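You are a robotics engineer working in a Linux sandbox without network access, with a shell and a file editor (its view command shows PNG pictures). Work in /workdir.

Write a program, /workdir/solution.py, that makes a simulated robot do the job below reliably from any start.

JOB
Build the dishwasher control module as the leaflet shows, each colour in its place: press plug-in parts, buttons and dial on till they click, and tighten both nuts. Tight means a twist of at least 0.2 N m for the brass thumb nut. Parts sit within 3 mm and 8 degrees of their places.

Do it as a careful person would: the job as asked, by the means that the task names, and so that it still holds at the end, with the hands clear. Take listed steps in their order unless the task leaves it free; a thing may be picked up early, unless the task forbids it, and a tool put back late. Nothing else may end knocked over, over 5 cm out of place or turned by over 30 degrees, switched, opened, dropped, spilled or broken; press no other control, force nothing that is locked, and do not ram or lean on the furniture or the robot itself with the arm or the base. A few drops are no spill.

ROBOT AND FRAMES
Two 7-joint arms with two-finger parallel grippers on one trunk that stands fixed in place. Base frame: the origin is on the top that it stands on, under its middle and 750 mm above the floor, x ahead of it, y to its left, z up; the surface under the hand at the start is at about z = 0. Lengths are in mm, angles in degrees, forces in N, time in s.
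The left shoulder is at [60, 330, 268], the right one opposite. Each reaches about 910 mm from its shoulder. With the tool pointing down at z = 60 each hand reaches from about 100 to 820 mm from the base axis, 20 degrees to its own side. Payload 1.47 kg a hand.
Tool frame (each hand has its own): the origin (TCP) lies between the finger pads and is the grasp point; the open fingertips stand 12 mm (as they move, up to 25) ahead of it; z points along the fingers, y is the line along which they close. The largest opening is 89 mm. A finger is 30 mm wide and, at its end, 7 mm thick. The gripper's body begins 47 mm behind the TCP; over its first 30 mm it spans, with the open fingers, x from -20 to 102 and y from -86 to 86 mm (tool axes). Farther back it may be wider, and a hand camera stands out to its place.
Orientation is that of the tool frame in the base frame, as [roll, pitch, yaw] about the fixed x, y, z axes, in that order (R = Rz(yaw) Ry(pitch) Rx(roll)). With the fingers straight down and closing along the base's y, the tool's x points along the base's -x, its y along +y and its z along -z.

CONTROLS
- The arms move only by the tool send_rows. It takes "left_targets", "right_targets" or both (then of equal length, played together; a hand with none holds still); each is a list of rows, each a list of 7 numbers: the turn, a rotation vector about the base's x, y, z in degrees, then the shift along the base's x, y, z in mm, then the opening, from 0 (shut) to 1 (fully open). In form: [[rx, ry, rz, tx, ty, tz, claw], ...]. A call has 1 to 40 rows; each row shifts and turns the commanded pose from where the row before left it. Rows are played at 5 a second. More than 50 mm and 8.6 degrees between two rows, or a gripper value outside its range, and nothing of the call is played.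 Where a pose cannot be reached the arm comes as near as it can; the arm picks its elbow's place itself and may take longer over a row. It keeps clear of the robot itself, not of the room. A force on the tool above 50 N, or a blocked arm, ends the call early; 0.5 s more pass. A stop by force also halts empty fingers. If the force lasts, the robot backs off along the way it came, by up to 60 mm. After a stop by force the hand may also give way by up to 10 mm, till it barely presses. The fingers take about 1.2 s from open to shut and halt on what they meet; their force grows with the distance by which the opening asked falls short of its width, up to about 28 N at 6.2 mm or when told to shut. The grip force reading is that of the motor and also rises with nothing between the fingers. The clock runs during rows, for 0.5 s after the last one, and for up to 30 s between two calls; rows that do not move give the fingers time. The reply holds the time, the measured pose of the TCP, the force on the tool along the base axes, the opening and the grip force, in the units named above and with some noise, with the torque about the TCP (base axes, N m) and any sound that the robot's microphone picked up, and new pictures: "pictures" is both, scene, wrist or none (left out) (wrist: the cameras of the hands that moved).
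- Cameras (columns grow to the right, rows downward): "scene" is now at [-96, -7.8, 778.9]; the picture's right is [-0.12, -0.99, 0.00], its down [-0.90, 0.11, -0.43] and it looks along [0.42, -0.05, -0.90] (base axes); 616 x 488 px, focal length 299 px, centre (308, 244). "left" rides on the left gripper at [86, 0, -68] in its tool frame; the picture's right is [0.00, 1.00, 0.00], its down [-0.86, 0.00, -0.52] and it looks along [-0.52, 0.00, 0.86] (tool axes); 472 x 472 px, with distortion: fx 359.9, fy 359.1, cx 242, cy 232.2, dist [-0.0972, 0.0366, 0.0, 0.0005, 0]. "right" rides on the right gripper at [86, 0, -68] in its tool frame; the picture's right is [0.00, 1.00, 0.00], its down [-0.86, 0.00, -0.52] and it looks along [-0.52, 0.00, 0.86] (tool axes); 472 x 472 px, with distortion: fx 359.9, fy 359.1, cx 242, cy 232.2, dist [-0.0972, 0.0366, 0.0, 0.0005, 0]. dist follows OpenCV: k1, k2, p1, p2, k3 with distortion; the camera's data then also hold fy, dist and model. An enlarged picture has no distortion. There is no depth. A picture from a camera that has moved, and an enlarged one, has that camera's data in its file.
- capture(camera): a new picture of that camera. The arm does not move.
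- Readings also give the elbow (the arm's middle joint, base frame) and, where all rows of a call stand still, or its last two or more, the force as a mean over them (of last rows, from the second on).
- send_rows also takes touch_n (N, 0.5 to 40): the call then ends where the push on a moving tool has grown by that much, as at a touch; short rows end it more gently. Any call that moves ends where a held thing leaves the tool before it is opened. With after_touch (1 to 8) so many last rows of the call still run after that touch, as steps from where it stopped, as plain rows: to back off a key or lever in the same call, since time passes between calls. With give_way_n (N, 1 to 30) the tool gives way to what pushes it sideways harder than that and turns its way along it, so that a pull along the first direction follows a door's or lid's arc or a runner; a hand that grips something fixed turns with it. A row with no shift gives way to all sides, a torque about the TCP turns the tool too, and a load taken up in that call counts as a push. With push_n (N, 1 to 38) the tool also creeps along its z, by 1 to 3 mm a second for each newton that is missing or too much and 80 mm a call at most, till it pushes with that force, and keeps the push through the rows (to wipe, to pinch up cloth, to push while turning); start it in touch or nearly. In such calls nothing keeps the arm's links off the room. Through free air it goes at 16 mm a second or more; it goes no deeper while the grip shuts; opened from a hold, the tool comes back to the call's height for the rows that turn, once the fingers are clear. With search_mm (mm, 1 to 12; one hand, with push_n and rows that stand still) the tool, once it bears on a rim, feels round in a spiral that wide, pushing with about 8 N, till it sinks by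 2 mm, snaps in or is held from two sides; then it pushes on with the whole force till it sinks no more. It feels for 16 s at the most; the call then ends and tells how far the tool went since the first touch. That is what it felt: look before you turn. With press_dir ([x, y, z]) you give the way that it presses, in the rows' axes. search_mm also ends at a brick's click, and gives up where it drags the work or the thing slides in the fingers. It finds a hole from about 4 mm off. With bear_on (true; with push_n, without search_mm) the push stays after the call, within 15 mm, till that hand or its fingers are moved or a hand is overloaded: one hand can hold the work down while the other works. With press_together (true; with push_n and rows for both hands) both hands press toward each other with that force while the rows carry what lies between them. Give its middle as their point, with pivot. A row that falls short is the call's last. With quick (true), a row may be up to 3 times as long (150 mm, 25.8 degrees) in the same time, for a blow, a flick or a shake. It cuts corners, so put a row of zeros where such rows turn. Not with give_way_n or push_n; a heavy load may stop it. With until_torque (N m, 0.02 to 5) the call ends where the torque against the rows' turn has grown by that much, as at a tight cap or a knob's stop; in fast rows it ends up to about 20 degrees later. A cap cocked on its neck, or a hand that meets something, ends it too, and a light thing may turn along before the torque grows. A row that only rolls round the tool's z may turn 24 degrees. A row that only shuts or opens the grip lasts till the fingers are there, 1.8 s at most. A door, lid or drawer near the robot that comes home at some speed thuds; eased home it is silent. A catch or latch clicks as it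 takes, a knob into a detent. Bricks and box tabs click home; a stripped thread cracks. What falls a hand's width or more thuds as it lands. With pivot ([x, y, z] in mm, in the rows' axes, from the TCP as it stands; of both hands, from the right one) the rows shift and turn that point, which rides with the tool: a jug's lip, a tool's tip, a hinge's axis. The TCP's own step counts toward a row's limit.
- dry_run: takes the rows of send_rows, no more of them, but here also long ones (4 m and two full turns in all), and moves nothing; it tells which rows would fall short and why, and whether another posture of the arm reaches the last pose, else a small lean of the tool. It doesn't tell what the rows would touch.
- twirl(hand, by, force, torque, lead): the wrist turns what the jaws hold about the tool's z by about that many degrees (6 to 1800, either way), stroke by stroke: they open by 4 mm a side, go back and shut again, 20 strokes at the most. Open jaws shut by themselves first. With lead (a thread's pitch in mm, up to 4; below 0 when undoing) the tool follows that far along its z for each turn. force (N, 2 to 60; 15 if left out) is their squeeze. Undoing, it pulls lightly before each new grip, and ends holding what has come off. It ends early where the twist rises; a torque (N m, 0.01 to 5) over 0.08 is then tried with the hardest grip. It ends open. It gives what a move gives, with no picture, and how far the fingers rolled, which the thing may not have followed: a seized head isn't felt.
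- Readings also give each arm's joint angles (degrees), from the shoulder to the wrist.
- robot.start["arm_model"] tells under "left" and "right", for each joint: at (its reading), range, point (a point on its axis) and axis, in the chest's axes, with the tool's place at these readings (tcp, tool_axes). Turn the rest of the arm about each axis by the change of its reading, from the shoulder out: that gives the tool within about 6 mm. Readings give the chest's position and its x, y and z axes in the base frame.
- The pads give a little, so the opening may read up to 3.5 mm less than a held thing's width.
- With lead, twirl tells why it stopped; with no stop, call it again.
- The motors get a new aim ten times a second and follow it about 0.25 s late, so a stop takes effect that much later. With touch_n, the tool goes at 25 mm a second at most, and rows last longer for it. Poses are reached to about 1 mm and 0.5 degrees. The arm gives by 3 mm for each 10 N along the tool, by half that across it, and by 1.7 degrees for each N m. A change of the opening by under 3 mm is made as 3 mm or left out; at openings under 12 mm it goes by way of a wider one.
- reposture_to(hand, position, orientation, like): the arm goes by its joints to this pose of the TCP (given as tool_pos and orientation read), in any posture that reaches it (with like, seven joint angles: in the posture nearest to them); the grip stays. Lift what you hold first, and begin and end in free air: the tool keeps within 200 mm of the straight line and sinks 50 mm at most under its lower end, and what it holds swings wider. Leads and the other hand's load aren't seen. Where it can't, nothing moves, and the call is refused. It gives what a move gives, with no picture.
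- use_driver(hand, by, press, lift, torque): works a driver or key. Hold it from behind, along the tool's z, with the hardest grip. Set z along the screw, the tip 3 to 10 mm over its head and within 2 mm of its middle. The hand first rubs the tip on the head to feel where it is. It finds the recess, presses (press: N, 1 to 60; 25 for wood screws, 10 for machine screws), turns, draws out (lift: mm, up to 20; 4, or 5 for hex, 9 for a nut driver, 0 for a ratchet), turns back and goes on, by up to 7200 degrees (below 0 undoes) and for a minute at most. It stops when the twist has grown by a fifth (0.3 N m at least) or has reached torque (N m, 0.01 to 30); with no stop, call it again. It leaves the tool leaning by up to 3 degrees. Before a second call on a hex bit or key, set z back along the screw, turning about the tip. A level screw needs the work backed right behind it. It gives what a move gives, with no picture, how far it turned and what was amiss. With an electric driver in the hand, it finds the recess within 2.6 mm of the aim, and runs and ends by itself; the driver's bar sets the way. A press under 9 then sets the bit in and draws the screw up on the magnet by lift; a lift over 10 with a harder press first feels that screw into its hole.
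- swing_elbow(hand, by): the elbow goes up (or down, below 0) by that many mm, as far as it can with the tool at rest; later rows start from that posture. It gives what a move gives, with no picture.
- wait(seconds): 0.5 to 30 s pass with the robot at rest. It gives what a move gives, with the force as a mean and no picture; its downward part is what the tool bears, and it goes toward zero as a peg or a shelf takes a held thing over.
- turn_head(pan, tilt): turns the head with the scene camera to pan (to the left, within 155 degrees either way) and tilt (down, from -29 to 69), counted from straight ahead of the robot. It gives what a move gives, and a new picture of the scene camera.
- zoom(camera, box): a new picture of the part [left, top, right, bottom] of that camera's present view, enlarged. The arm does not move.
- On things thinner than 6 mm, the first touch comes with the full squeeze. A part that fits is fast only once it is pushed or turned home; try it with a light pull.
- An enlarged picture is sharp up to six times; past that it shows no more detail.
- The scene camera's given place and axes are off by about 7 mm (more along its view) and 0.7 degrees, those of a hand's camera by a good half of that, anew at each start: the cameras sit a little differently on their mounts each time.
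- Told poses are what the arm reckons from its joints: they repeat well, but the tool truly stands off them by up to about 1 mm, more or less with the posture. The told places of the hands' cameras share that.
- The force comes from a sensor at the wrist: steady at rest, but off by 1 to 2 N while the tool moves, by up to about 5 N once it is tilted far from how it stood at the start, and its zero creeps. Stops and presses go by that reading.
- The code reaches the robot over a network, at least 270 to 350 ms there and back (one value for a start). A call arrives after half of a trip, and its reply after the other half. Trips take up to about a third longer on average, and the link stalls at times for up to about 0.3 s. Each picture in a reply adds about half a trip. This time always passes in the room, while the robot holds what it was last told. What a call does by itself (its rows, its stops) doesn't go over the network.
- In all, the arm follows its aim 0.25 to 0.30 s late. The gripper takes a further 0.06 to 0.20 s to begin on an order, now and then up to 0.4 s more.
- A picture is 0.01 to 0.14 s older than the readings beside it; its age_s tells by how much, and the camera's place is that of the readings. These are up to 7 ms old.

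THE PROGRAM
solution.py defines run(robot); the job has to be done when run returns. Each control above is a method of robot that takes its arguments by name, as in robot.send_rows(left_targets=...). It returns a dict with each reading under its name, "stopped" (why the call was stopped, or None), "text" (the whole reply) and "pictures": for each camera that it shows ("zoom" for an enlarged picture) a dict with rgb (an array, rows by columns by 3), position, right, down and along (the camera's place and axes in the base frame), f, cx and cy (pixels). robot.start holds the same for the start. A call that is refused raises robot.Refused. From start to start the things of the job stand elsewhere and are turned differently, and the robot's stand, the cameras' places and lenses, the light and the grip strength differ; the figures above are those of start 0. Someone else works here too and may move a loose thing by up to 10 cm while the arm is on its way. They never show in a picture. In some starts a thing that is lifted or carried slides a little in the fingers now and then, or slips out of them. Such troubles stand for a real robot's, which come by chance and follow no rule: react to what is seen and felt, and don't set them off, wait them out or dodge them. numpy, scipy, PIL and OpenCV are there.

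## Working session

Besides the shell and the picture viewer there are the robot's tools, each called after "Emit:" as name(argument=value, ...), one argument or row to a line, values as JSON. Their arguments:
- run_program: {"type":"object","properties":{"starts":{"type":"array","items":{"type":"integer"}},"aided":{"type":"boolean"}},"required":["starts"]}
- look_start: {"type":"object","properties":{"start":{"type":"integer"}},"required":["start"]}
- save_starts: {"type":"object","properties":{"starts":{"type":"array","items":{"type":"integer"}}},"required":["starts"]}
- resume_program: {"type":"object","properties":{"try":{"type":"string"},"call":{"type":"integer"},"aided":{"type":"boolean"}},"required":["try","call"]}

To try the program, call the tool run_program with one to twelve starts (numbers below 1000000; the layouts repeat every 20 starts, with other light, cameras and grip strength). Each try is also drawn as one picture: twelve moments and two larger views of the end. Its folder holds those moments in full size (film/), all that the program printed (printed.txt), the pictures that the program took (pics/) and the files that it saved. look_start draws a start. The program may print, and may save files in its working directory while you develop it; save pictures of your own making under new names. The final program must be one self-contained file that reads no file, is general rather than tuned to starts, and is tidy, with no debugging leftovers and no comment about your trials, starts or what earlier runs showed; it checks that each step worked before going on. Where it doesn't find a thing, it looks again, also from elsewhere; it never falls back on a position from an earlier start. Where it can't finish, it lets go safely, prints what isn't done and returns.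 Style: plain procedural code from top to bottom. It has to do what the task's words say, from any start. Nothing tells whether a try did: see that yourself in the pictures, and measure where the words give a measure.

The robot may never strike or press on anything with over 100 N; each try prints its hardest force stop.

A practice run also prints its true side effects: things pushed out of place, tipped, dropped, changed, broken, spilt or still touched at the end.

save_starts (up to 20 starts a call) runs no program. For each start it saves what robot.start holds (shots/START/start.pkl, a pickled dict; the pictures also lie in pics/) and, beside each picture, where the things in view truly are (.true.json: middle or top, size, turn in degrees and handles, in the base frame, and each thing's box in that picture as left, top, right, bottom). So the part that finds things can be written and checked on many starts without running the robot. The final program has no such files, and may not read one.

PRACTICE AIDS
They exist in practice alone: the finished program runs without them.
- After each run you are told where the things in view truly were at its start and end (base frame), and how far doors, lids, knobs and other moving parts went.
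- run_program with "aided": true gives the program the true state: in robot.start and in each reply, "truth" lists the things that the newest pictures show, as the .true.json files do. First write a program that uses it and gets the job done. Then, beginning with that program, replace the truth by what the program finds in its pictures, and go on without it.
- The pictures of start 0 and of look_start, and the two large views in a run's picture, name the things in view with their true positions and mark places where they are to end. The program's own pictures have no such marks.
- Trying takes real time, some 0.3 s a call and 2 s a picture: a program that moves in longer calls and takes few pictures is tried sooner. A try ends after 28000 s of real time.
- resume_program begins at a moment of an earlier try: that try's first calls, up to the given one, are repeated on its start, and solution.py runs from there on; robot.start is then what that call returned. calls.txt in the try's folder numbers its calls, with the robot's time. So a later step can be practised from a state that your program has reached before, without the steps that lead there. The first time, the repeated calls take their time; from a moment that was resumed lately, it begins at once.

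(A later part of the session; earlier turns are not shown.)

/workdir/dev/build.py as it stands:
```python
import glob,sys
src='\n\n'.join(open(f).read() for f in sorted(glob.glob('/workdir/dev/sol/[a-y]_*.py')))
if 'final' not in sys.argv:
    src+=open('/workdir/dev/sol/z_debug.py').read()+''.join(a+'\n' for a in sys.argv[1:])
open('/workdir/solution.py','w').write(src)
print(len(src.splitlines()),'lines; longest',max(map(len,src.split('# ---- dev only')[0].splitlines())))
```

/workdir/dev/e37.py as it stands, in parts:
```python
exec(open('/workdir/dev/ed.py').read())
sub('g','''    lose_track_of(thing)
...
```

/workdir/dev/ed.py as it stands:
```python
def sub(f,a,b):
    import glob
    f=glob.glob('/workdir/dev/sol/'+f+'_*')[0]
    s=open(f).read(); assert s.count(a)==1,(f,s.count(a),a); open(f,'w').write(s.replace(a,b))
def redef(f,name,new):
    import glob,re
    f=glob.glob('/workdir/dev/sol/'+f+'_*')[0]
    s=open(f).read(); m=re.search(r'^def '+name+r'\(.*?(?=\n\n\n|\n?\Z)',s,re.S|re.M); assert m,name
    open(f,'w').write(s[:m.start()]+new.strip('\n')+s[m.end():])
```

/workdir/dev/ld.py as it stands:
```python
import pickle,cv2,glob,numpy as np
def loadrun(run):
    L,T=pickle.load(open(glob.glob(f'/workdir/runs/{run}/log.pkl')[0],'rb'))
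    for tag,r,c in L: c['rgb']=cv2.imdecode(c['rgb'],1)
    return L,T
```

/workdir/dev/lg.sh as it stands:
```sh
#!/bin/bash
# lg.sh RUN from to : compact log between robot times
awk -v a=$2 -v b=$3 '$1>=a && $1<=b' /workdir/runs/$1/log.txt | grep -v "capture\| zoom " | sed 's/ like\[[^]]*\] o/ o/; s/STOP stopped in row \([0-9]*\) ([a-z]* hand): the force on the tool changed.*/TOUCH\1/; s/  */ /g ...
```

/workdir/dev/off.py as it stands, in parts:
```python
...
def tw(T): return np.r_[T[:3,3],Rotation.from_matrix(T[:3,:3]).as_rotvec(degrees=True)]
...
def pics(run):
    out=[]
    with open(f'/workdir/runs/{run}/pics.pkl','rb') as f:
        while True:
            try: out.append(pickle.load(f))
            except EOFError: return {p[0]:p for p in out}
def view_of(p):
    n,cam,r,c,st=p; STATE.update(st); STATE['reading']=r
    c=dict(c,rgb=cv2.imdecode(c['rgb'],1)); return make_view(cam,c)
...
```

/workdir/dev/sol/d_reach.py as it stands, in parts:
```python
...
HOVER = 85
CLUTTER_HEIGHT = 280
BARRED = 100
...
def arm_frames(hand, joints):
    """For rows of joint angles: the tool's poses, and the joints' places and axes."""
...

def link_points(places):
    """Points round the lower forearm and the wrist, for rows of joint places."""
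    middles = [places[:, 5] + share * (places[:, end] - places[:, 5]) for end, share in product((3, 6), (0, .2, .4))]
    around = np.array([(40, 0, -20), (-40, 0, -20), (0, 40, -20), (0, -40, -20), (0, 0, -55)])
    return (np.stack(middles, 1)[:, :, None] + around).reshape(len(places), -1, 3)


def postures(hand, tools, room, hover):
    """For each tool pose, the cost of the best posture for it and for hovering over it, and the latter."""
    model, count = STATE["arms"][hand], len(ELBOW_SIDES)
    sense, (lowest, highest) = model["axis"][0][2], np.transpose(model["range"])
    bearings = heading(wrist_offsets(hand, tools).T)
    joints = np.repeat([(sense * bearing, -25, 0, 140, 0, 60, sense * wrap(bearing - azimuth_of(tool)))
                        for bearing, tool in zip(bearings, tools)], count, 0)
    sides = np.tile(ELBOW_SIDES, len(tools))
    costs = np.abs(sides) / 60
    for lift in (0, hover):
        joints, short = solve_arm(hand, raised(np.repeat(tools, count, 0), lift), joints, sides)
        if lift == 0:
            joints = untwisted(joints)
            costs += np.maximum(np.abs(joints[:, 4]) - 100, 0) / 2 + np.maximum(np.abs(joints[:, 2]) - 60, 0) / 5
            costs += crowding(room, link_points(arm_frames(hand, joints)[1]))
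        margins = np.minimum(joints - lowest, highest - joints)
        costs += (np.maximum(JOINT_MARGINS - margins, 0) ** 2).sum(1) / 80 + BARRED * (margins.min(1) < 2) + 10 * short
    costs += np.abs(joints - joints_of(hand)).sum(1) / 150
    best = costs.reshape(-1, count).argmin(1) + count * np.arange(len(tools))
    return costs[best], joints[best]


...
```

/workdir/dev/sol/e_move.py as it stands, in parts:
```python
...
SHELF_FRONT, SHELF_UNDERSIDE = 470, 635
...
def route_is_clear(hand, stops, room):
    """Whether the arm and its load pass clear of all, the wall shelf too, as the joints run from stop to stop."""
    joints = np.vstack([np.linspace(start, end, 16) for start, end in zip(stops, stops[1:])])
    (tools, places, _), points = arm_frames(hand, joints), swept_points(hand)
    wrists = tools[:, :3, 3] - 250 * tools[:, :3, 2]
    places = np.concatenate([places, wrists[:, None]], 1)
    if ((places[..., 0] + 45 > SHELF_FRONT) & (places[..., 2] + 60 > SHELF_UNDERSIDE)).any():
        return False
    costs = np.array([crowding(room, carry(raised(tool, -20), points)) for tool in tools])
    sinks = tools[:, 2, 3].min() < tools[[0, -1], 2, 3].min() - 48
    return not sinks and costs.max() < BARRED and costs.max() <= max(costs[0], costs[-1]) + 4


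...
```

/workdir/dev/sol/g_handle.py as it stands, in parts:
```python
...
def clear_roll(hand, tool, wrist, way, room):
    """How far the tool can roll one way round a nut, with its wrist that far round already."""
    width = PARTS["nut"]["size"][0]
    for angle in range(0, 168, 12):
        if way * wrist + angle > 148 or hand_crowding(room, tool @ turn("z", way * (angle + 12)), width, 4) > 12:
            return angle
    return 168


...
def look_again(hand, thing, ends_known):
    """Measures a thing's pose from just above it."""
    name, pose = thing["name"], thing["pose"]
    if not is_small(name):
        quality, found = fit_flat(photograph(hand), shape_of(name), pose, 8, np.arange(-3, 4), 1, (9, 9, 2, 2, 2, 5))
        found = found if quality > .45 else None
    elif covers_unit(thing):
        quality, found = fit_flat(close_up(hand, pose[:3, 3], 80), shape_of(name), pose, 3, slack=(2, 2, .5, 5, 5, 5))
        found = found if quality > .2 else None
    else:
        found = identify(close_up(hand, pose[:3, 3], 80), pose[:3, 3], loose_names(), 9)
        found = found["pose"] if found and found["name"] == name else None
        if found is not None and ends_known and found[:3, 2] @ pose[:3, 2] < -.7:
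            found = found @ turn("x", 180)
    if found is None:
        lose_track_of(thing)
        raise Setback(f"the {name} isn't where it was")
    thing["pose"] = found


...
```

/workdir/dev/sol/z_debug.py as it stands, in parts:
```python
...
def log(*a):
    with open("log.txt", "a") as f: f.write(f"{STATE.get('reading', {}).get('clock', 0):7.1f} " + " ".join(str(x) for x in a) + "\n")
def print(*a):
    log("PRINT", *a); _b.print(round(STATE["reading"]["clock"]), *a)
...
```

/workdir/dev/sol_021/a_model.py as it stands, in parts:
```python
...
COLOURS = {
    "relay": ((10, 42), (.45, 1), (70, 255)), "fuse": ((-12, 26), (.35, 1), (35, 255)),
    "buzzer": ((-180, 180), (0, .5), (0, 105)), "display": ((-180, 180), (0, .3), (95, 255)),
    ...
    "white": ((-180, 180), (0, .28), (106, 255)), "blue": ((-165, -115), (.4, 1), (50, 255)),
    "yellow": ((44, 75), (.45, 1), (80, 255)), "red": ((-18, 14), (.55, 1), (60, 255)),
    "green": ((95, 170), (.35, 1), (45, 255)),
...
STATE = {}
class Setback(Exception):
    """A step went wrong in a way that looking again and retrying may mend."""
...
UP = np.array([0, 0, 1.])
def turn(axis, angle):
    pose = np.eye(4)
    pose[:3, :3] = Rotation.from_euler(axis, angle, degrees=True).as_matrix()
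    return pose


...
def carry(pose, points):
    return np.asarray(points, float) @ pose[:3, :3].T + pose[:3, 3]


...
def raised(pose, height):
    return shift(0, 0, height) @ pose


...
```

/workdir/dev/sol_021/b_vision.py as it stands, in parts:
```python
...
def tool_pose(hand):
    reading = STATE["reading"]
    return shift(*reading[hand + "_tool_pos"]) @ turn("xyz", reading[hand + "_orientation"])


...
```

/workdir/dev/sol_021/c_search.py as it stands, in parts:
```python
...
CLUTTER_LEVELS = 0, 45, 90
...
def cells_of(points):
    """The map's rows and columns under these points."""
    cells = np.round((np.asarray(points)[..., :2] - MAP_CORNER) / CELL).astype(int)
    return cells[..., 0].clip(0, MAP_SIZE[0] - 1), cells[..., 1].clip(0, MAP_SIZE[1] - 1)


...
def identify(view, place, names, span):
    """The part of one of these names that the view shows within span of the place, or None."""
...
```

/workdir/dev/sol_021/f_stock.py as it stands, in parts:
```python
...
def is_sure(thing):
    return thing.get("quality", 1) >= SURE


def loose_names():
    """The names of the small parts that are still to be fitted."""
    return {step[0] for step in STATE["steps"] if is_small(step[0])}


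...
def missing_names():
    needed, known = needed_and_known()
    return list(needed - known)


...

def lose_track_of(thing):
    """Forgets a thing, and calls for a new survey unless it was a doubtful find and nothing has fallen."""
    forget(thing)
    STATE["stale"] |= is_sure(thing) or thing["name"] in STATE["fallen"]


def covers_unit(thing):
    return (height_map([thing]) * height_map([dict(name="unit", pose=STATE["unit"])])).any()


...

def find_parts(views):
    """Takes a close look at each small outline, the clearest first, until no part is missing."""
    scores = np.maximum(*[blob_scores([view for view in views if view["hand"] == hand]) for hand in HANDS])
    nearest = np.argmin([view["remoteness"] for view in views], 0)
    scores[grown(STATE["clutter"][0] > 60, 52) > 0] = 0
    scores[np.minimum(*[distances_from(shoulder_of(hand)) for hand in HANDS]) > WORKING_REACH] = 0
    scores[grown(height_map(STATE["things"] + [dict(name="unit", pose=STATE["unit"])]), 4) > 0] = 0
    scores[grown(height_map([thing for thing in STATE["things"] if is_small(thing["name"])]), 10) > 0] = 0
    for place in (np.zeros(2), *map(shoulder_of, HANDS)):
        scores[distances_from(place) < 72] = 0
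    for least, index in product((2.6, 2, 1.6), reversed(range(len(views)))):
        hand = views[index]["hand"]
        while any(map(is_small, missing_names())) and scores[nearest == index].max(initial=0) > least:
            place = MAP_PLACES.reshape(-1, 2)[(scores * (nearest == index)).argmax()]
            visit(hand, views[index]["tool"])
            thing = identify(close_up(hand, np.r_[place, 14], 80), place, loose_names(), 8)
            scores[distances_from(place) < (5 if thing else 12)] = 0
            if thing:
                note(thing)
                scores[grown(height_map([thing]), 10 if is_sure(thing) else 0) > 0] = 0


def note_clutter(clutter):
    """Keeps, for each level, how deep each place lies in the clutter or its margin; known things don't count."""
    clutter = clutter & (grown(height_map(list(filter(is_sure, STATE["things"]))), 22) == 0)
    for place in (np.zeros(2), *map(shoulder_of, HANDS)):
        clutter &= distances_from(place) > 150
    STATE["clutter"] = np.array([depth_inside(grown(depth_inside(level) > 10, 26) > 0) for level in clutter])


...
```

```bash
cd /workdir; cp -r dev/sol dev/sol_022; cat > dev/e38.py <<'EOF'
exec(open('/workdir/dev/ed.py').read())
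sub('a','"relay": ((10, 42), (.45, 1), (70, 255))','"relay": ((10, 42), (.35, 1), (70, 255))')
sub('a','"yellow": ((44, 75), (.45, 1), (80, 255)), "red": ((-18, 14), (.55, 1), (60, 255)),','"yellow": ((44, 75), (.38, 1), (80, 255)), "red": ((-18, 14), (.47, 1), (60, 255)),')
redef('d','crowding','''
def clutter_cost(points, allowance=0):
    """The cost of having these points, or each row of them, in or near things that aren't of the kit."""
    levels = np.searchsorted(CLUTTER_LEVELS[1:], points[..., 2] - 8)
    intrusion = (STATE["clutter"][(levels, *cells_of(points))] * (points[..., 2] < CLUTTER_HEIGHT)).max(-1)
    intrusion = np.maximum(intrusion - allowance, 0)
    return np.minimum(intrusion ** 2 / 8, 50 + intrusion / 4)


def crowding(room, points, heights="wide"):
    """The cost of having these points, or each row of them, where they are."""
    barred = (points[..., 2] < room[heights][cells_of(points)]).any(-1)
    return BARRED * barred + clutter_cost(points, 10 * (heights == "close"))
''')
redef('d','link_points','''
def link_points(places, radius):
    """Points round the lower forearm and the wrist, for rows of joint places."""
    middles = [places[:, 5] + share * (places[:, end] - places[:, 5]) for end, share in product((3, 6), (0, .2, .4))]
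    around = np.array([turn("z", angle)[:3, 0] * radius - 20 * UP for angle in range(0, 360, 45)] + [-55 * UP])
    return (np.stack(middles, 1)[:, :, None] + around).reshape(len(places), -1, 3)
''')
sub('d','''            costs += crowding(room, link_points(arm_frames(hand, joints)[1]))
''','''            places = arm_frames(hand, joints)[1]
            costs += crowding(room, link_points(places, 40)) + clutter_cost(link_points(places, 85)) / 3
''')
sub('e','''    wrists = tools[:, :3, 3] - 250 * tools[:, :3, 2]
    places = np.concatenate([places, wrists[:, None]], 1)
    if ((places[..., 0] + 45 > SHELF_FRONT) & (places[..., 2] + 60 > SHELF_UNDERSIDE)).any():
        return False
    costs = np.array([crowding(room, carry(raised(tool, -20), points)) for tool in tools])
''','''    links = np.concatenate([places, (tools[:, :3, 3] - 250 * tools[:, :3, 2])[:, None]], 1)
    if ((links[..., 0] + 45 > SHELF_FRONT) & (links[..., 2] + 60 > SHELF_UNDERSIDE)).any():
        return False
    costs = np.array([crowding(room, carry(raised(tool, -20), points)) for tool in tools])
    costs = np.maximum(costs, clutter_cost(link_points(places, 60)))
''')
sub('f','''    find_parts(views)
    note_clutter(clutter)
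''','''    find_parts(views)
    STATE["things"] = [thing for thing in STATE["things"]
                       if is_sure(thing) or thing["name"] in missing_names() or not covers_unit(thing)]
    note_clutter(clutter)
''')
sub('g','''        lose_track_of(thing)
        raise Setback(f"the {thing['name']} can't be reached")''','''        STATE["failures"].append((None, thing["pose"]))
        lose_track_of(thing)
        raise Setback(f"the {thing['name']} can't be reached")''')
sub('g','''    if found is None:
        lose_track_of(thing)
''','''    if found is None:
        STATE["failures"].append((hand, raised(tool_pose(hand), -HOVER)))
        lose_track_of(thing)
''')
EOF
python3 dev/e38.py; grep -n "alike(pose, tool, 40, 360)" -B3 -A6 dev/sol/f_stock.py; cat dev/sol/z_debug.py | head -150
```

```text
126-    for view, fits in sightings:
127-        other = close_up(hand, fits[0][1][:3, 3], 80) if fits else None
128-        found += [fit_from_two_sides(view, other, name, pose) for _, pose in fits]
129:    found = [(quality - .08 * sum(alike(pose, tool, 40, 360) for _, tool in STATE["failures"]), pose)
130-             for quality, pose in found
131-             if quality > .45 and pose[2, 3] - extent(name, pose, UP) / 2 > heights[cells_of(pose[:3, 3])] - 10]
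132-    if found:
133-        quality, pose = best_of(found, None)
134-        STATE["things"].append(dict(name=name, pose=pose, quality=quality - .2))
135-


# ---- dev only
import time as _time, pickle as _pickle, builtins as _b, traceback as _tb
np.set_printoptions(precision=1, suppress=True, linewidth=250)
def log(*a):
    with open("log.txt", "a") as f: f.write(f"{STATE.get('reading', {}).get('clock', 0):7.1f} " + " ".join(str(x) for x in a) + "\n")
def print(*a):
    log("PRINT", *a); _b.print(round(STATE["reading"]["clock"]), *a)
def _pt(T): return f"{T[:3, 3]} az{azimuth_of(T):.0f} t{tilt_of(T):.1f}"
def _pp(T): return f"{T[:3, 3]} yaw{heading(T[:3, 0]):.1f} lean{lean_of(T):.1f}"
def _tw(T): return np.r_[T[:3, 3], Rotation.from_matrix(T[:3, :3]).as_rotvec(degrees=True)]
_N = [0]; _PICS = []
_call = call
def call(control, **a):
    _N[0] += 1
    try: r = _call(control, **a)
    except Exception as e:
        _N[0] -= not isinstance(e, Setback)
        log(f"#{_N[0]}", control, "EXC", type(e).__name__, str(e)[:200], {k: np.round(v) for k, v in a.items() if k in ("position", "like")})
        if isinstance(e, Setback): log("    at", [_pt(tool_pose(h)) for h in STATE["out"]], STATE["reading"].get("stopped"), STATE["reading"].get("heard"))
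        raise
    if control == "dry_run":
        _N[0] -= 1; log("    dry", "NO" if "no clear" in r["text"] else "ok"); return r
    h = a.get("hand") or ("left" if "left_targets" in a else "right" if "right_targets" in a else None)
    if h:
        o = {k: v for k, v in a.items() if k in ("touch_n", "push_n", "search_mm", "until_torque")}
        extra = f"j{np.round(joints_of(h))} like{np.round(a['like'])}" if "like" in a else f"F{r[h + '_force']} Tz{r[h + '_wrist_torque'][2]}"
        log(f"#{_N[0]}", h[0], control[:4], len(a.get(h + "_targets", [])), o or "", _pt(tool_pose(h)), extra, "o", r[h + "_opening"], r.get("heard") or "", "STOP " + r["stopped"][:75] if r["stopped"] else "")
    for c in r.get("pictures", {}).values():
        c = dict(c); c["rgb"] = cv2.imencode(".jpg", c["rgb"], [cv2.IMWRITE_JPEG_QUALITY, 97, cv2.IMWRITE_JPEG_SAMPLING_FACTOR, cv2.IMWRITE_JPEG_SAMPLING_FACTOR_444])[1]
        st = {k: STATE[k] for k in ("mount", "unit", "trays", "load", "steps", "calibrated", "things", "fallen", "built")}; st["built"] = {k: st["built"][k] for k in ("size", "solids")}
        with open("pics.pkl", "ab") as f: _pickle.dump((_N[0], a["camera"], {k: v for k, v in STATE["reading"].items() if k not in ("pictures", "text", "arm_model")}, c, st), f)
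        log(f"#{_N[0]}", control, a["camera"])
    return r
def _spy(name, show):
    f = globals()[name]
    def g(*a, **k):
        t = _time.process_time(); r = f(*a, **k); s = show(r, *a, **k)
        if s: log("   ", name, s, f"({_time.process_time() - t:.1f}s)")
        return r
    globals()[name] = g
_spy("identify", lambda r, v, p, *a: f"{np.round(p[:2])} -> " + (f"{r['name']} q{r['quality']:.2f} {_pp(r['pose'])}" if r else "None"))
_spy("surety", lambda r, n, v, q, p: f"{n} {q:.2f} {r:.2f} {_pp(p)}")
_spy("find_large", lambda r, n, v: f"{n} " + (_pp(r) if r is not None else "None"))
_spy("calibrate", lambda r, h, *a: f"{h} q{r[0]:.2f} {_pp(r[1])} mount {_tw(STATE['mount'][h])}")
_spy("plan_grip", lambda r, t, *a: f"{t['name']} cost {r['cost']:.1f} " + (f"{r['hand']} {r['aim']} gap{r['gap']} {_pt(r['tool'])}" if "hand" in r else ""))
_spy("plan_setting_down", lambda r, l: f"cost {r['cost']:.1f} " + (_pt(r["tool"]) if "hand" in r else ""))
_spy("measure_unit", lambda r, *a: _pp(STATE["unit"]))
_spy("add_to_unit", lambda r, s: f"DONE {s} clicked {STATE['clicked']}")
_spy("seated_tool", lambda r, *a: _pt(r))
_spy("fit_from_two_sides", lambda r, v, o, n, p: f"{n} q{r[0]:.2f} {_pp(r[1])}")
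_spy("find_on_unit", lambda r, n: f"{n} " + str([(round(t["quality"], 2), _pp(t["pose"])) for t in STATE["things"] if t["name"] == n and covers_unit(t)]))
_spy("take_stock", lambda r: f"missing {missing_names()} doubtful {[(t['name'], t['pose'][:3, 3]) for t in STATE['things'] if not is_sure(t)]}")
_Q = []
_fit_flat = fit_flat
def fit_flat(*a, **k):
    r = _fit_flat(*a, **k); _Q.append(r[0]); return r
_refine = refine; _R = []
def refine(*a, **k):
    r = _refine(*a, **k); _R.append(r); return r
_check_hold = check_hold
def check_hold(view):
    _R.clear(); old = STATE["load"]["hold"]
    try: _check_hold(view)
    finally:
        d = lambda p: _tw(inverse(view["tool"]) @ p @ inverse(old) @ shift(*old[:3, 3])) - np.r_[old[:3, 3], 0, 0, 0]
        s = best_of(_R[1:], _R[0][1]); log("    check_hold", STATE["load"]["name"], f"q{_R[0][0]:.2f}", d(_R[0][1]), f"slid q{s[0]:.2f}", d(s[1]))
_check_seat = check_seat
def check_seat(view, step):
    old = seat_of(step)
    try: _check_seat(view, step)
    finally: log("    check_seat", step[0], f"q{_Q[-1]:.2f}", _tw(inverse(old) @ seat_of(step))[[0, 1, 5]])
_spy("look_again", lambda r, h, t, e: None if is_small(t["name"]) else f"{t['name']} q{_Q[-1]:.2f} {_pp(t['pose'])}")
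_work_on = work_on
def work_on(step):
    log("== ROUND", step)
    if step[0] == STOP_AT or STATE["reading"]["clock"] > CAP: raise KeyboardInterrupt
    _work_on(step)
_run = run
STOP_AT = None; CAP = 3200
def run(robot):
    try: _run(robot)
    except KeyboardInterrupt: pass
    except Exception: log(_tb.format_exc()); _b.print(_tb.format_exc()[-600:])
DROP = False; _DROPPED = set()
_begin = begin
def begin(robot):
    _begin(robot)
    if DROP:
        rng = np.random.default_rng(int(abs(sum(robot.start["left_joint angles"])) * 1000))
        plug, late = [PLUG_INS[k] for k in rng.permutation(10)], [(NUTS + KNOBS)[k] for k in rng.permutation(7)]
        STATE["steps"] = [STEPS[0], *plug, STEPS[11], *late] if rng.random() < .55 else [STEPS[0], STEPS[11], *late, *plug]
_carry_to_seat = carry_to_seat
def carry_to_seat(step):
    r = _carry_to_seat(step)
    if DROP and is_small(step[0]) and step not in _DROPPED:
        _DROPPED.add(step); h = STATE["load"]["hand"]; log("TEST DROP", step)
        set_jaws(h, STATE["load"]["width"] + 8); set_jaws(h, 0)
    return r
_spy("slide_unit", lambda r, p: f"goal {_pp(p)} now {_pp(STATE['unit'])}")
SHORT = False
_begin3 = begin
def begin(robot):
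    _begin3(robot)
    if SHORT: STATE["steps"] = [STEPS[0], PLUG_INS[8], STEPS[11], NUTS[1], KNOBS[4]]
_carry3 = carry_to_seat; _rng = np.random.default_rng()
def carry_to_seat(step):
    r = _carry3(step)
    if SHORT and not is_small(step[0]):
        a, d, y = _rng.uniform(0, 6.28), _rng.uniform(1.0, 1.8), _rng.uniform(-.5, .5); log("TEST OFFSET", step[0], round(d * np.cos(a), 1), round(d * np.sin(a), 1), round(y, 2))
        STATE["unit"] = shift(d * np.cos(a), d * np.sin(a), 0) @ STATE["unit"] @ turn("z", y)
    return r
_add3 = add_to_unit
def add_to_unit(step):
    _add3(step)
    if SHORT and step[0] == "fascia": STATE["steps"][0] = min(NUTS, key=lambda s: seat_room(STATE["unit"], [s]))
_roll3 = roll
def roll(hand, angle, rate, **o):
    slack = twist_on(hand); r = _roll3(hand, angle, rate, **o)
    if SHORT and o.get("until_torque") == TIGHT_TORQUE and r[1]:
        a0, out = azimuth_of(tool_pose(hand)), [round(r[0], 1), round(twist_on(hand) - slack, 2)]
        for k in range(14):
            play(hand, [np.r_[tool_pose(hand)[:3, 2] * 1.5, 0, 0, 0], np.zeros(6), np.zeros(6)]); t = twist_on(hand) - slack
            out.append((round(float(wrap(a0 - azimuth_of(tool_pose(hand)))), 1), round(float(t), 2)))
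            if t > .33: break
        log("TEST CURVE", out)
    return r
RESUME = None
_begin2 = begin
def begin(robot):
    if RESUME is None: return _begin2(robot)
    import base64, zlib
    d = _pickle.loads(zlib.decompress(base64.b64decode(RESUME)))
    STATE.update(robot=robot, reading=robot.start, stale=False, surveys=1, failures=[], faults=[], clicked=False, homes={}, refusals=[])
    STATE.update(d); STATE["claw"] = {h: 0. if STATE["load"] and STATE["load"]["hand"] == h else min(1., opening_of(h) / 88.7) for h in HANDS}
    for l in STATE["lens"].values(): l["rgb"] = np.zeros((472, 472, 3))
    note_clutter(np.array([MAP_PLACES[..., 0] > 460] * 3))
_spy("draw_back", lambda r, h: h)
```

```bash
cd /workdir; cat > /tmp/t1.py <<'EOF'
exec(open('/workdir/dev/off.py').read())
import re
run='022_start55'; P=pics(run); L=open(f'/workdir/runs/{run}/log.txt').read().split('\n')
k=0
for i,l in enumerate(L):
    if "isn't where it was" in l:
        for j in range(i,0,-1):
            m=re.search(r'identify \[([^]]*)\]',L[j])
            if m: pl=np.array(m[1].split(),float)
            m=re.search(r'#(\d+) zoom',L[j])
            if m: n=int(m[1]); break
        v=view_of(P[n]); r=identify(v,np.r_[pl,19],loose_names(),9)
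        print(n,pl,r and (r['name'],round(r['quality'],2),tw(r['pose'])))
        k+=1
        if k>3: break
EOF
OMP_NUM_THREADS=1 python3 /tmp/t1.py
```

```text
210 [299. 303.] ('relay', np.float64(0.82), array([300.26, 303.7 ,  15.76,  81.46,  42.61,  43.88]))
242 [299. 303.] ('relay', np.float64(0.76), array([300.1 , 303.3 ,  15.71,  81.29,  43.07,  44.49]))
273 [299. 303.] ('relay', np.float64(0.79), array([300.03, 303.33,  15.72,  80.88,  43.8 ,  45.07]))
350 [299. 303.] ('relay', np.float64(0.81), array([300.33, 303.38,  15.78,  81.22,  42.74,  44.12]))
```

```bash
cd /workdir; (OMP_NUM_THREADS=1 python3 dev/mock.py 0 1 2 3 4 > /tmp/m1.txt 2>&1 &) ; OMP_NUM_THREADS=1 timeout 560 python3 dev/mock.py 5 6 7 8 9 > /tmp/m2.txt 2>&1; sleep 20; cat /tmp/m1.txt /tmp/m2.txt | grep -v "calib\|nut \|board\|fascia" | cut -c1-130 | grep -v " tip " | head -120
```

```text
start 0
   DRAWBACK left [419. 330. 261.]
   DRAWBACK right [ 478. -115.  285.]
missing ['red cap', 'green cap', 'dial']
      down c6 [380.  52.  33.] az90 t66 [ 73.  46. -20.  86. -21. 106. 147.]
      down c5 [380.  53.  32.] az90 t66 [ 73.  46. -20.  87. -21. 105. 147.]
   blue plug left move c47 gap5 [166. 270.  28.] az181 t57 [  90.  -24.  -82.  153.   -5.   87. -155.]
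      down c4 [268.  74.  34.] az210 t57 [  29.   11.   -7.  134.   43.   82. -153.]
      down c6 [370.  -3.  33.] az-60 t66 [ 15.  30.  18. 161. -24. -71. -13.]
      down c4 [361.  89.  34.] az240 t66 [  15.   16.   -7.  133.   60.   81. -152.]
{'rows': 231, 'repost': 70, 'z300': 5, 'z250': 3, 'z200': 10, 'z100': 47, 'z150': 5} 0 31
start 1
   DRAWBACK left [370. 278. 339.]
   DRAWBACK right [458. -69. 270.]
   relay left move c24 gap5 [356. 473.  27.] az46 t0 [-26. -16.  -0. 155.  -0.  41.  20.]
      down c2 [290.  70.  33.] az-30 t0 [ 48. -13.  -0. 151.  -0.  42.  18.]
      down c6 [215.  79.  33.] az210 t66 [ -45.   25.   67.  143.   31.   71. -143.]
      down c6 [299.  55.  33.] az240 t66 [ -56.   25.   72.  147.   51.   56. -143.]
      down c5 [304.  60.  33.] az30 t66 [124.  16. -44. 141. -54.  70. 148.]
   green cap right move c28 gap5 [ 408. -303.   31.] az257 t-25 [ -8. -13.   1. 153.  38.  44.  67.]
      down c4 [ 348. -414.   45.] az240 t-25 [-32. -24.   1. 160.  34.  50.  66.]
{'rows': 286, 'repost': 94, 'z300': 6, 'z250': 26, 'z200': 9, 'z100': 47, 'z150': 5, 'z400': 1} 0 41
start 2
   DRAWBACK left [381. 263. 315.]
   DRAWBACK right [388. -52. 301.]
   relay left move c24 gap5 [397. 359.  35.] az222 t0 [  -5.  -16.    0.  153.    0.   43. -143.]
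      down c1 [320.  70.  33.] az210 t-0 [  45.   -9.    0.  147.    0.   42. -105.]
      down c6 [335.   1.  33.] az30 t66 [ 72.  21.   6. 127. -63.  81. 149.]
      down c5 [335.   1.  33.] az30 t66 [ 72.  21.   6. 127. -63.  81. 149.]
   fuse left move c26 gap5 [365. 173.  37.] az71 t0 [ 27. -15.   0. 151.   0.  43.  98.]
      down c1 [320.  10.  35.] az60 t-0 [ 51.  -2.   0. 138.   0.  43. 111.]
      down c4 [336.   2.  32.] az30 t66 [ 72.  21.   6. 127. -64.  81. 149.]
   SLIDE ('blue plug', 58, 42, 22) [ 248. -158.] -176.0 -> [ 278. -128.] -176.0 164.0 206.0 {'left'} [ 76.  13. -12. 116.   4.  51
   STOCK
      down c4 [334.  30.  33.] az30 t66 [ 71.  17.   7. 133. -64.  79. 151.]
   white cap left fit c19 gap5 [ 240. -301.   28.] az-75 t0 [74. 43. -0. 73.  0. 63. -1.]
   green cap right move c27 gap5 [ 424. -286.   31.] az225 t-25 [-179.   17.  183.  160.   46.   24.   99.]
      down c6 [ 378. -264.   37.] az240 t-25 [  1. -26.   3. 165.  42.  34.  89.]
   DRAWBACK right [ 424. -286.  116.]
   DOUBTFUL right [ 290. -286.  320.  290. -264.  320.  378. -264.  320.] [-185.   68.  178.  155.   17.   78.  128.] [ -2. -63.  
{'rows': 311, 'repost': 105, 'z300': 10, 'z250': 14, 'z200': 16, 'z150': 10, 'z100': 55} 0 46
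start 3
   DRAWBACK left [377. 269. 323.]
   DRAWBACK right [ 379. -100.  294.]
missing ['dial']
      down c7 [380.  55.  32.] az90 t66 [ 73.  46. -20.  87. -22. 105. 147.]
      down c5 [371.  -5.  33.] az60 t66 [ 64.  38.   7.  97. -48. 100. 149.]
      down c3 [372.  24.  32.] az-60 t66 [ 65.  42.   8.  91. -48. 102. 148.]
   fuse right move c28 gap5 [372. 196.  40.] az-62 t-15 [ 55.  28.   1.  98.  18.  48. 106.]
      down c3 [380.  73.  38.] az90 t-15 [ 55.  24.   0. 101.  -9.  67. -30.]
      down c4 [366.  18.  32.] az-30 t66 [ 70.  24.   6. 121. -66.  80. 147.]
      down c5 [380.  51.  33.] az90 t66 [ 74.  46. -20.  86. -21. 106. 147.]
   blue plug left move c47 gap5 [148. 264.  28.] az124 t57 [ 152.   24. -100.  153.    9.   89.  157.]
      down c6 [320. 241.  42.] az90 t57 [110.  13. -63. 139. -27.  80. 149.]
      down c6 [380.  51.  33.] az90 t66 [ 73.  46. -20.  86. -21. 106. 147.]
      down c5 [380.  51.  33.] az90 t66 [ 73.  46. -20.  86. -21. 106. 147.]
      down c1 [ 371. -200.   36.] az180 t-15 [  26.  -24.   -1.  164.  -15.   27. -143.]
   red cap right move c29 gap5 [ 457. -435.   27.] az17 t0 [-15.  -1.   0. 139.   0.  42. -32.]
      down c2 [ 380. -219.   33.] az90 t0 [ 19. -15.   0. 153.   0.  43. -71.]
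{'rows': 341, 'repost': 98, 'z300': 10, 'z250': 17, 'z200': 10, 'z100': 50, 'z150': 11} 0 49
start 4
   DRAWBACK left [186. 710. 332.]
   DRAWBACK right [ 549. -330.  216.]
   DRAWBACK right [ 290. -330.  320.]
   DOUBTFUL right [ 290. -330.  320.  230. -660.  340.  230. -660.  340.] [-128.   61.  152.  139.  -25.   98. -146.] [-63. -21.  
      down c8 [251. 505.  41.] az-60 t66 [-147.   25.   69.  142.   23.   78. -144.]
      down c7 [320.  18.  34.] az90 t66 [ 81.  47. -21.  85. -16. 109. 151.]
      down c8 [320.  24.  32.] az90 t66 [ 80.  46. -20.  87. -16. 108. 151.]
   DRAWBACK left [426. 408. 112.]
      down c2 [320. -16.  37.] az90 t-25 [ 56.  13.   1. 119. -14.  71. -25.]
{'rows': 270, 'repost': 89, 'z300': 16, 'z250': 10, 'z200': 7, 'z100': 40, 'z150': 16} 0 43
start 5
   DRAWBACK left [382. 263. 307.]
   DRAWBACK right [ 377. -105.  301.]
missing ['dial']
      down c6 [342.  57.  32.] az60 t66 [ 91.  30. -23. 116. -37.  86. 146.]
      down c5 [311.  55.  33.] az60 t66 [ 95.  28. -24. 117. -34.  88. 148.]
   relay left move c24 gap5 [354. 284.  35.] az2 t0 [  9. -25.  -0. 160.   0.  45.  11.]
      down c1 [320.  70.  33.] az-30 t-0 [ 45.  -9.   0. 147.   0.  42.  15.]
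      down c4 [337.   2.  32.] az30 t66 [ 72.  21.   6. 127. -64.  81. 149.]
      down c4 [336.   2.  32.] az30 t66 [ 72.  21.   6. 127. -64.  81. 149.]
      down c4 [300.  26.  33.] az240 t66 [  27.   10.   -7.  143.   71.   74. -152.]
{'rows': 276, 'repost': 91, 'z300': 9, 'z250': 11, 'z200': 10, 'z100': 55, 'z150': 5, 'z400': 1} 0 39
start 6
   DRAWBACK left [510. 339. 266.]
   DRAWBACK right [ 452. -102.  280.]
   DRAWBACK left [290. 339. 320.]
   DOUBTFUL left [290. 339. 320. 230. 660. 340. 230. 660. 340.] [-145.   56.  158.  140.  -18.   93. -158.] [-63. -21.  -0. 119.  
      down c7 [320. 295.  40.] az90 t66 [117.  24. -72. 145. -26.  76. 144.]
   fuse left move c24 gap5 [376. 256.  35.] az5 t0 [ 13. -18.  -0. 155.  -0.  43.  18.]
      down c1 [350.  70.  33.] az-60 t0 [ 42.  -5.  -0. 143.  -0.  43. -18.]
   fuse right move c24 gap5 [367. 196.  35.] az167 t0 [  60.   33.   -0.   90.    0.   57. -107.]
      down c4 [290. 250.  41.] az180 t-0 [  68.   35.   -0.   85.    0.   60. -112.]
      down c5 [333.  70.  32.] az-0 t66 [ 76.  16.   2. 135. -88.  64. 147.]
      down c4 [333.  70.  32.] az-0 t66 [ 76.  16.   2. 135. -88.  64. 147.]
   blue plug left move c27 gap5 [465. 289.  30.] az185 t-15 [   7.   -9.   -1.  153.   -8.   22. -162.]
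      down c2 [349.  68.  36.] az240 t-15 [ 47.  -2.   2. 138. -18.  50. -58.]
      down c8 [320. 231.  41.] az90 t66 [110.  28. -59. 134. -20.  83. 144.]
{'rows': 306, 'repost': 106, 'z300': 13, 'z250': 18, 'z200': 13, 'z100': 54, 'z150': 8} 0 44
start 7
   DRAWBACK left [440. 309. 287.]
   DRAWBACK right [388. -48. 298.]
missing ['dial']
      down c6 [215.  79.  33.] az210 t66 [ -45.   25.   67.  143.   31.   71. -143.]
   DRAWBACK left [215.  79. 106.]
   DRAWBACK left [ 249. -162.  140.]
   DOUBTFUL left [ 249. -162.  320.  290.  283.  320.  480.  283.  320.] [69. 10. -0. 90.  0. 80. 59.] [ 33. -41.  -9. 135. 168. -
   relay left move c32 gap5 [480. 283.  31.] az166 t-25 [-58.  16.  74. 130. 143. -24.  29.]
      down c3 [355.  79.  37.] az60 t-25 [ 31.  -5.  -2. 143.  35.  48.  64.]
   DRAWBACK left [480. 283. 116.]
   DOUBTFUL left [290. 283. 320. 290.  79. 320. 355.  79. 320.] [-148.   41.  171.  135.  169.  -61.   13.] [ 34. -30.  -2. 133.  
      down c6 [380.  22.  33.] az90 t66 [ 74.  51. -20.  77. -19. 110. 146.]
      down c6 [217.  80.  33.] az210 t66 [ -44.   25.   67.  143.   31.   71. -143.]
      down c5 [372.  24.  32.] az-60 t66 [ 11.  29.  15. 163. -30. -72. -13.]
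      down c6 [304.  60.  33.] az30 t66 [124.  16. -44. 141. -54.  70. 148.]
      down c4 [ 322. -407.   46.] az240 t-15 [-27. -33.   1. 165.  20.  49.  80.]
{'rows': 291, 'repost': 87, 'z300': 11, 'z250': 9, 'z200': 10, 'z100': 49, 'z150': 8} 0 43
start 8
   DRAWBACK left [369. 281. 326.]
   DRAWBACK right [ 452. -100.  258.]
```

```bash
cd /workdir; for s in 40 42 43 49 53 56; do t=$(grep -m1 "didn't get hold" runs/022_start$s/log.txt | awk '{print $1}'); echo "== $s $t"; dev/lg.sh 022_start$s $(python3 -c "print($t-17)") $t 150 | tail -9; done
```

```text
== 40 785.1
 774.5 #391 l send 1 [397.3 182. 126. ] az270 t0.1 F[0.5, 0.4, -0.1] o 22.0 
 776.1 #392 l send 4 [397.2 181.8 74.1] az270 t0.1 F[0.5, 0.8, 0.4] o 22.0 
 778.4 #393 l send 7 {touch_n: 4} [397.1 181.7 47.8] az269 t-0.4 F[0.2, 0.3, -0.1] o 22.0 
 780.0 #394 l send 4 {touch_n: 4} [397.8 181.4 40.9] az270 t0.1 F[0.3, 0.7, 0.2] o 22.0 
 781.6 #395 l send 1 [397.8 181.4 41. ] az270 t0.1 F[0.2, 0.7, 0.2] o 0.0 
 783.2 #396 l send 1 [397.8 181.4 41. ] az270 t0.1 F[0.2, 0.6, 0.2] o 22.0 
 785.1 #397 l send 5 [397.2 181.7 126.6] az270 t0.2 F[0.3, 0.4, 0.1] o 22.0 
 785.1 PRINT Setback: the fingers didnt get hold of the white plug
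 785.1 == ROUND (white plug, 32, 42, 22)
== 42 421.6
 410.4 #180 l send 1 [404.3 366.8 125.1] az42 t-10.1 F[0.2, 0.3, -0.4] o 30.0 
 412.2 #181 l send 4 [405.3 366.1 71.7] az41 t-9.8 F[0.3, 0.4, -0.3] o 30.0 
 414.5 #182 l send 7 {touch_n: 4} [404.6 366.4 45.3] az41 t-9.9 F[0.4, 0.2, -0.3] o 30.0 
 416.0 #183 l send 3 {touch_n: 4} [404.8 365.3 40.1] az41 t-9.9 F[0.3, 0.3, -0.4] o 30.0 
 417.7 #184 l send 1 [404.9 365.3 40.2] az41 t-10.2 F[0.3, 0.3, -0.2] o 0.0 
 419.6 #185 l send 1 [404.9 365.3 40.2] az41 t-10.2 F[0.3, 0.3, -0.2] o 30.0 
 421.6 #186 l send 5 [405. 365.8 125.3] az41 t-10.1 F[-0.2, 0.3, -0.4] o 30.0 
 421.6 PRINT Setback: the fingers didnt get hold of the relay
 421.6 == ROUND (relay, -4, 42, 22)
== 43 338.6
 328.0 #152 l send 1 [379.5 70.8 117.7] az180 t0.1 F[-0.1, -0.5, 0.2] o 26.0 
 329.6 #153 l send 4 [380.7 68.8 65.7] az181 t-0.3 F[0.0, -0.5, 0.2] o 26.0 
 331.9 #154 l send 7 {touch_n: 4} [380.2 68.7 39.3] az181 t0.2 F[0.1, -0.5, 0.1] o 26.0 
 333.4 #155 l send 3 {touch_n: 4} [379.9 68.7 32.9] az181 t-0.1 F[0.0, -0.5, 0.0] o 26.0 
 335.0 #156 l send 1 [379.4 69.2 33. ] az181 t-0.1 F[0.0, -0.5, 0.2] o 0.0 
 336.7 #157 l send 1 [379.4 69.2 33. ] az181 t-0.1 F[0.0, -0.4, 0.1] o 26.0 
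 338.6 #158 l send 5 [379.1 69.4 117.9] az181 t-0.1 F[-0.1, -0.5, 0.0] o 26.0 
 338.6 PRINT Setback: the fingers didnt get hold of the relay
 338.6 == ROUND (relay, -38, 42, 22)
== 49 1374.3
 1363.9 #651 r send 1 [ 342.5 -484.8 121.2] az-45 t-0.0 F[-0.2, 0.3, -1.0] o 28.1 
 1365.6 #652 r send 4 [ 343.4 -485.4 68.4] az-45 t-0.0 F[0.1, 0.2, -0.6] o 28.1 
 1367.8 #653 r send 7 {touch_n: 4} [ 343.3 -485.4 41.9] az-45 t-0.1 F[-0.3, 0.1, -0.4] o 28.1 
 1369.3 #654 r send 3 {touch_n: 4} [ 342.1 -485. 36.4] az-45 t-0.1 F[0.1, 0.4, -0.6] o 28.1 
 1370.7 #655 r send 1 [ 342.3 -485.5 36.6] az-45 t-0.2 F[-0.4, 0.4, -0.5] o 0.0 
 1372.4 #656 r send 1 [ 342.3 -485.5 36.6] az-45 t-0.2 F[-0.5, 0.3, -0.6] o 28.1 
 1374.3 #657 r send 5 [ 342.3 -485.3 121.5] az-45 t-0.1 F[-0.2, 0.3, -1.0] o 28.1 
 1374.3 PRINT Setback: the fingers didnt get hold of the blue cap
 1374.3 == ROUND (blue cap, -90, -42, 50.5)
== 53 1376.5
 1365.6 #638 r send 1 [ 422.5 -282.1 113.2] az90 t0.1 F[-0.6, 1.5, 0.1] o 37.2 
 1367.3 #639 r send 4 [ 421.8 -282.9 60.4] az90 t0.1 F[-0.7, 1.3, 0.2] o 37.2 
 1369.7 #640 r send 7 {touch_n: 4} [ 422.8 -283. 35. ] az90 t0.0 F[-0.7, 1.6, 0.3] Tz0.03 o 37.2 
 1371.3 #641 r send 4 {touch_n: 4} [ 422.3 -282.6 28.2] az90 t-0.4 F[-0.7, 1.5, 0.4] Tz0.03 o 37.2 
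 1373.0 #642 r send 1 [ 422.3 -282.6 28.3] az90 t-0.3 F[-0.9, 1.5, 0.3] Tz0.03 o 0.0 
 1374.6 #643 r send 1 [ 422.3 -282.6 28.2] az90 t-0.3 F[-0.8, 1.4, 0.4] Tz0.03 o 36.0 
 1376.5 #644 r send 5 [ 422.3 -282.9 113.5] az90 t-0.3 F[-0.9, 1.6, 0.2] Tz0.03 o 36.0 
 1376.5 PRINT Setback: the fingers didnt get hold of the nut
 1376.5 == ROUND (nut, 108, 10, 50)
== 56 995.9
 985.2 #490 l send 1 [417.8 195.6 124.9] az79 t-10.0 F[0.5, 0.0, -0.3] o 24.3 
 986.9 #491 l send 4 [418. 195.7 72. ] az79 t-10.0 F[0.6, -0.6, -0.4] o 24.3 
 989.2 #492 l send 7 {touch_n: 4} [417.7 196.7 45.5] az79 t-10.0 F[0.2, 0.1, 0.1] o 24.3 
 990.7 #493 l send 3 {touch_n: 4} [418.5 196.6 39.7] az79 t-10.0 F[0.4, 0.1, -0.2] o 24.3 
 992.4 #494 l send 1 [418.5 196.6 39.7] az79 t-10.0 F[0.5, 0.0, 0.0] o 0.0 
 994.0 #495 l send 1 [418.4 196.6 39.7] az79 t-10.0 F[0.5, 0.0, -0.2] o 23.9 
 995.9 #496 l send 5 [418. 196.7 124.7] az79 t-10.0 F[0.3, -0.3, -0.6] o 23.9 
 995.9 PRINT Setback: the fingers didnt get hold of the white plug
 995.9 == ROUND (white plug, 32, 42, 22)
```

```bash
cd /workdir; python3 dev/build.py "CAP=3600"; python3 -c "import ast;ast.parse(open('solution.py').read())"
```

```text
2213 lines; longest 119
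```

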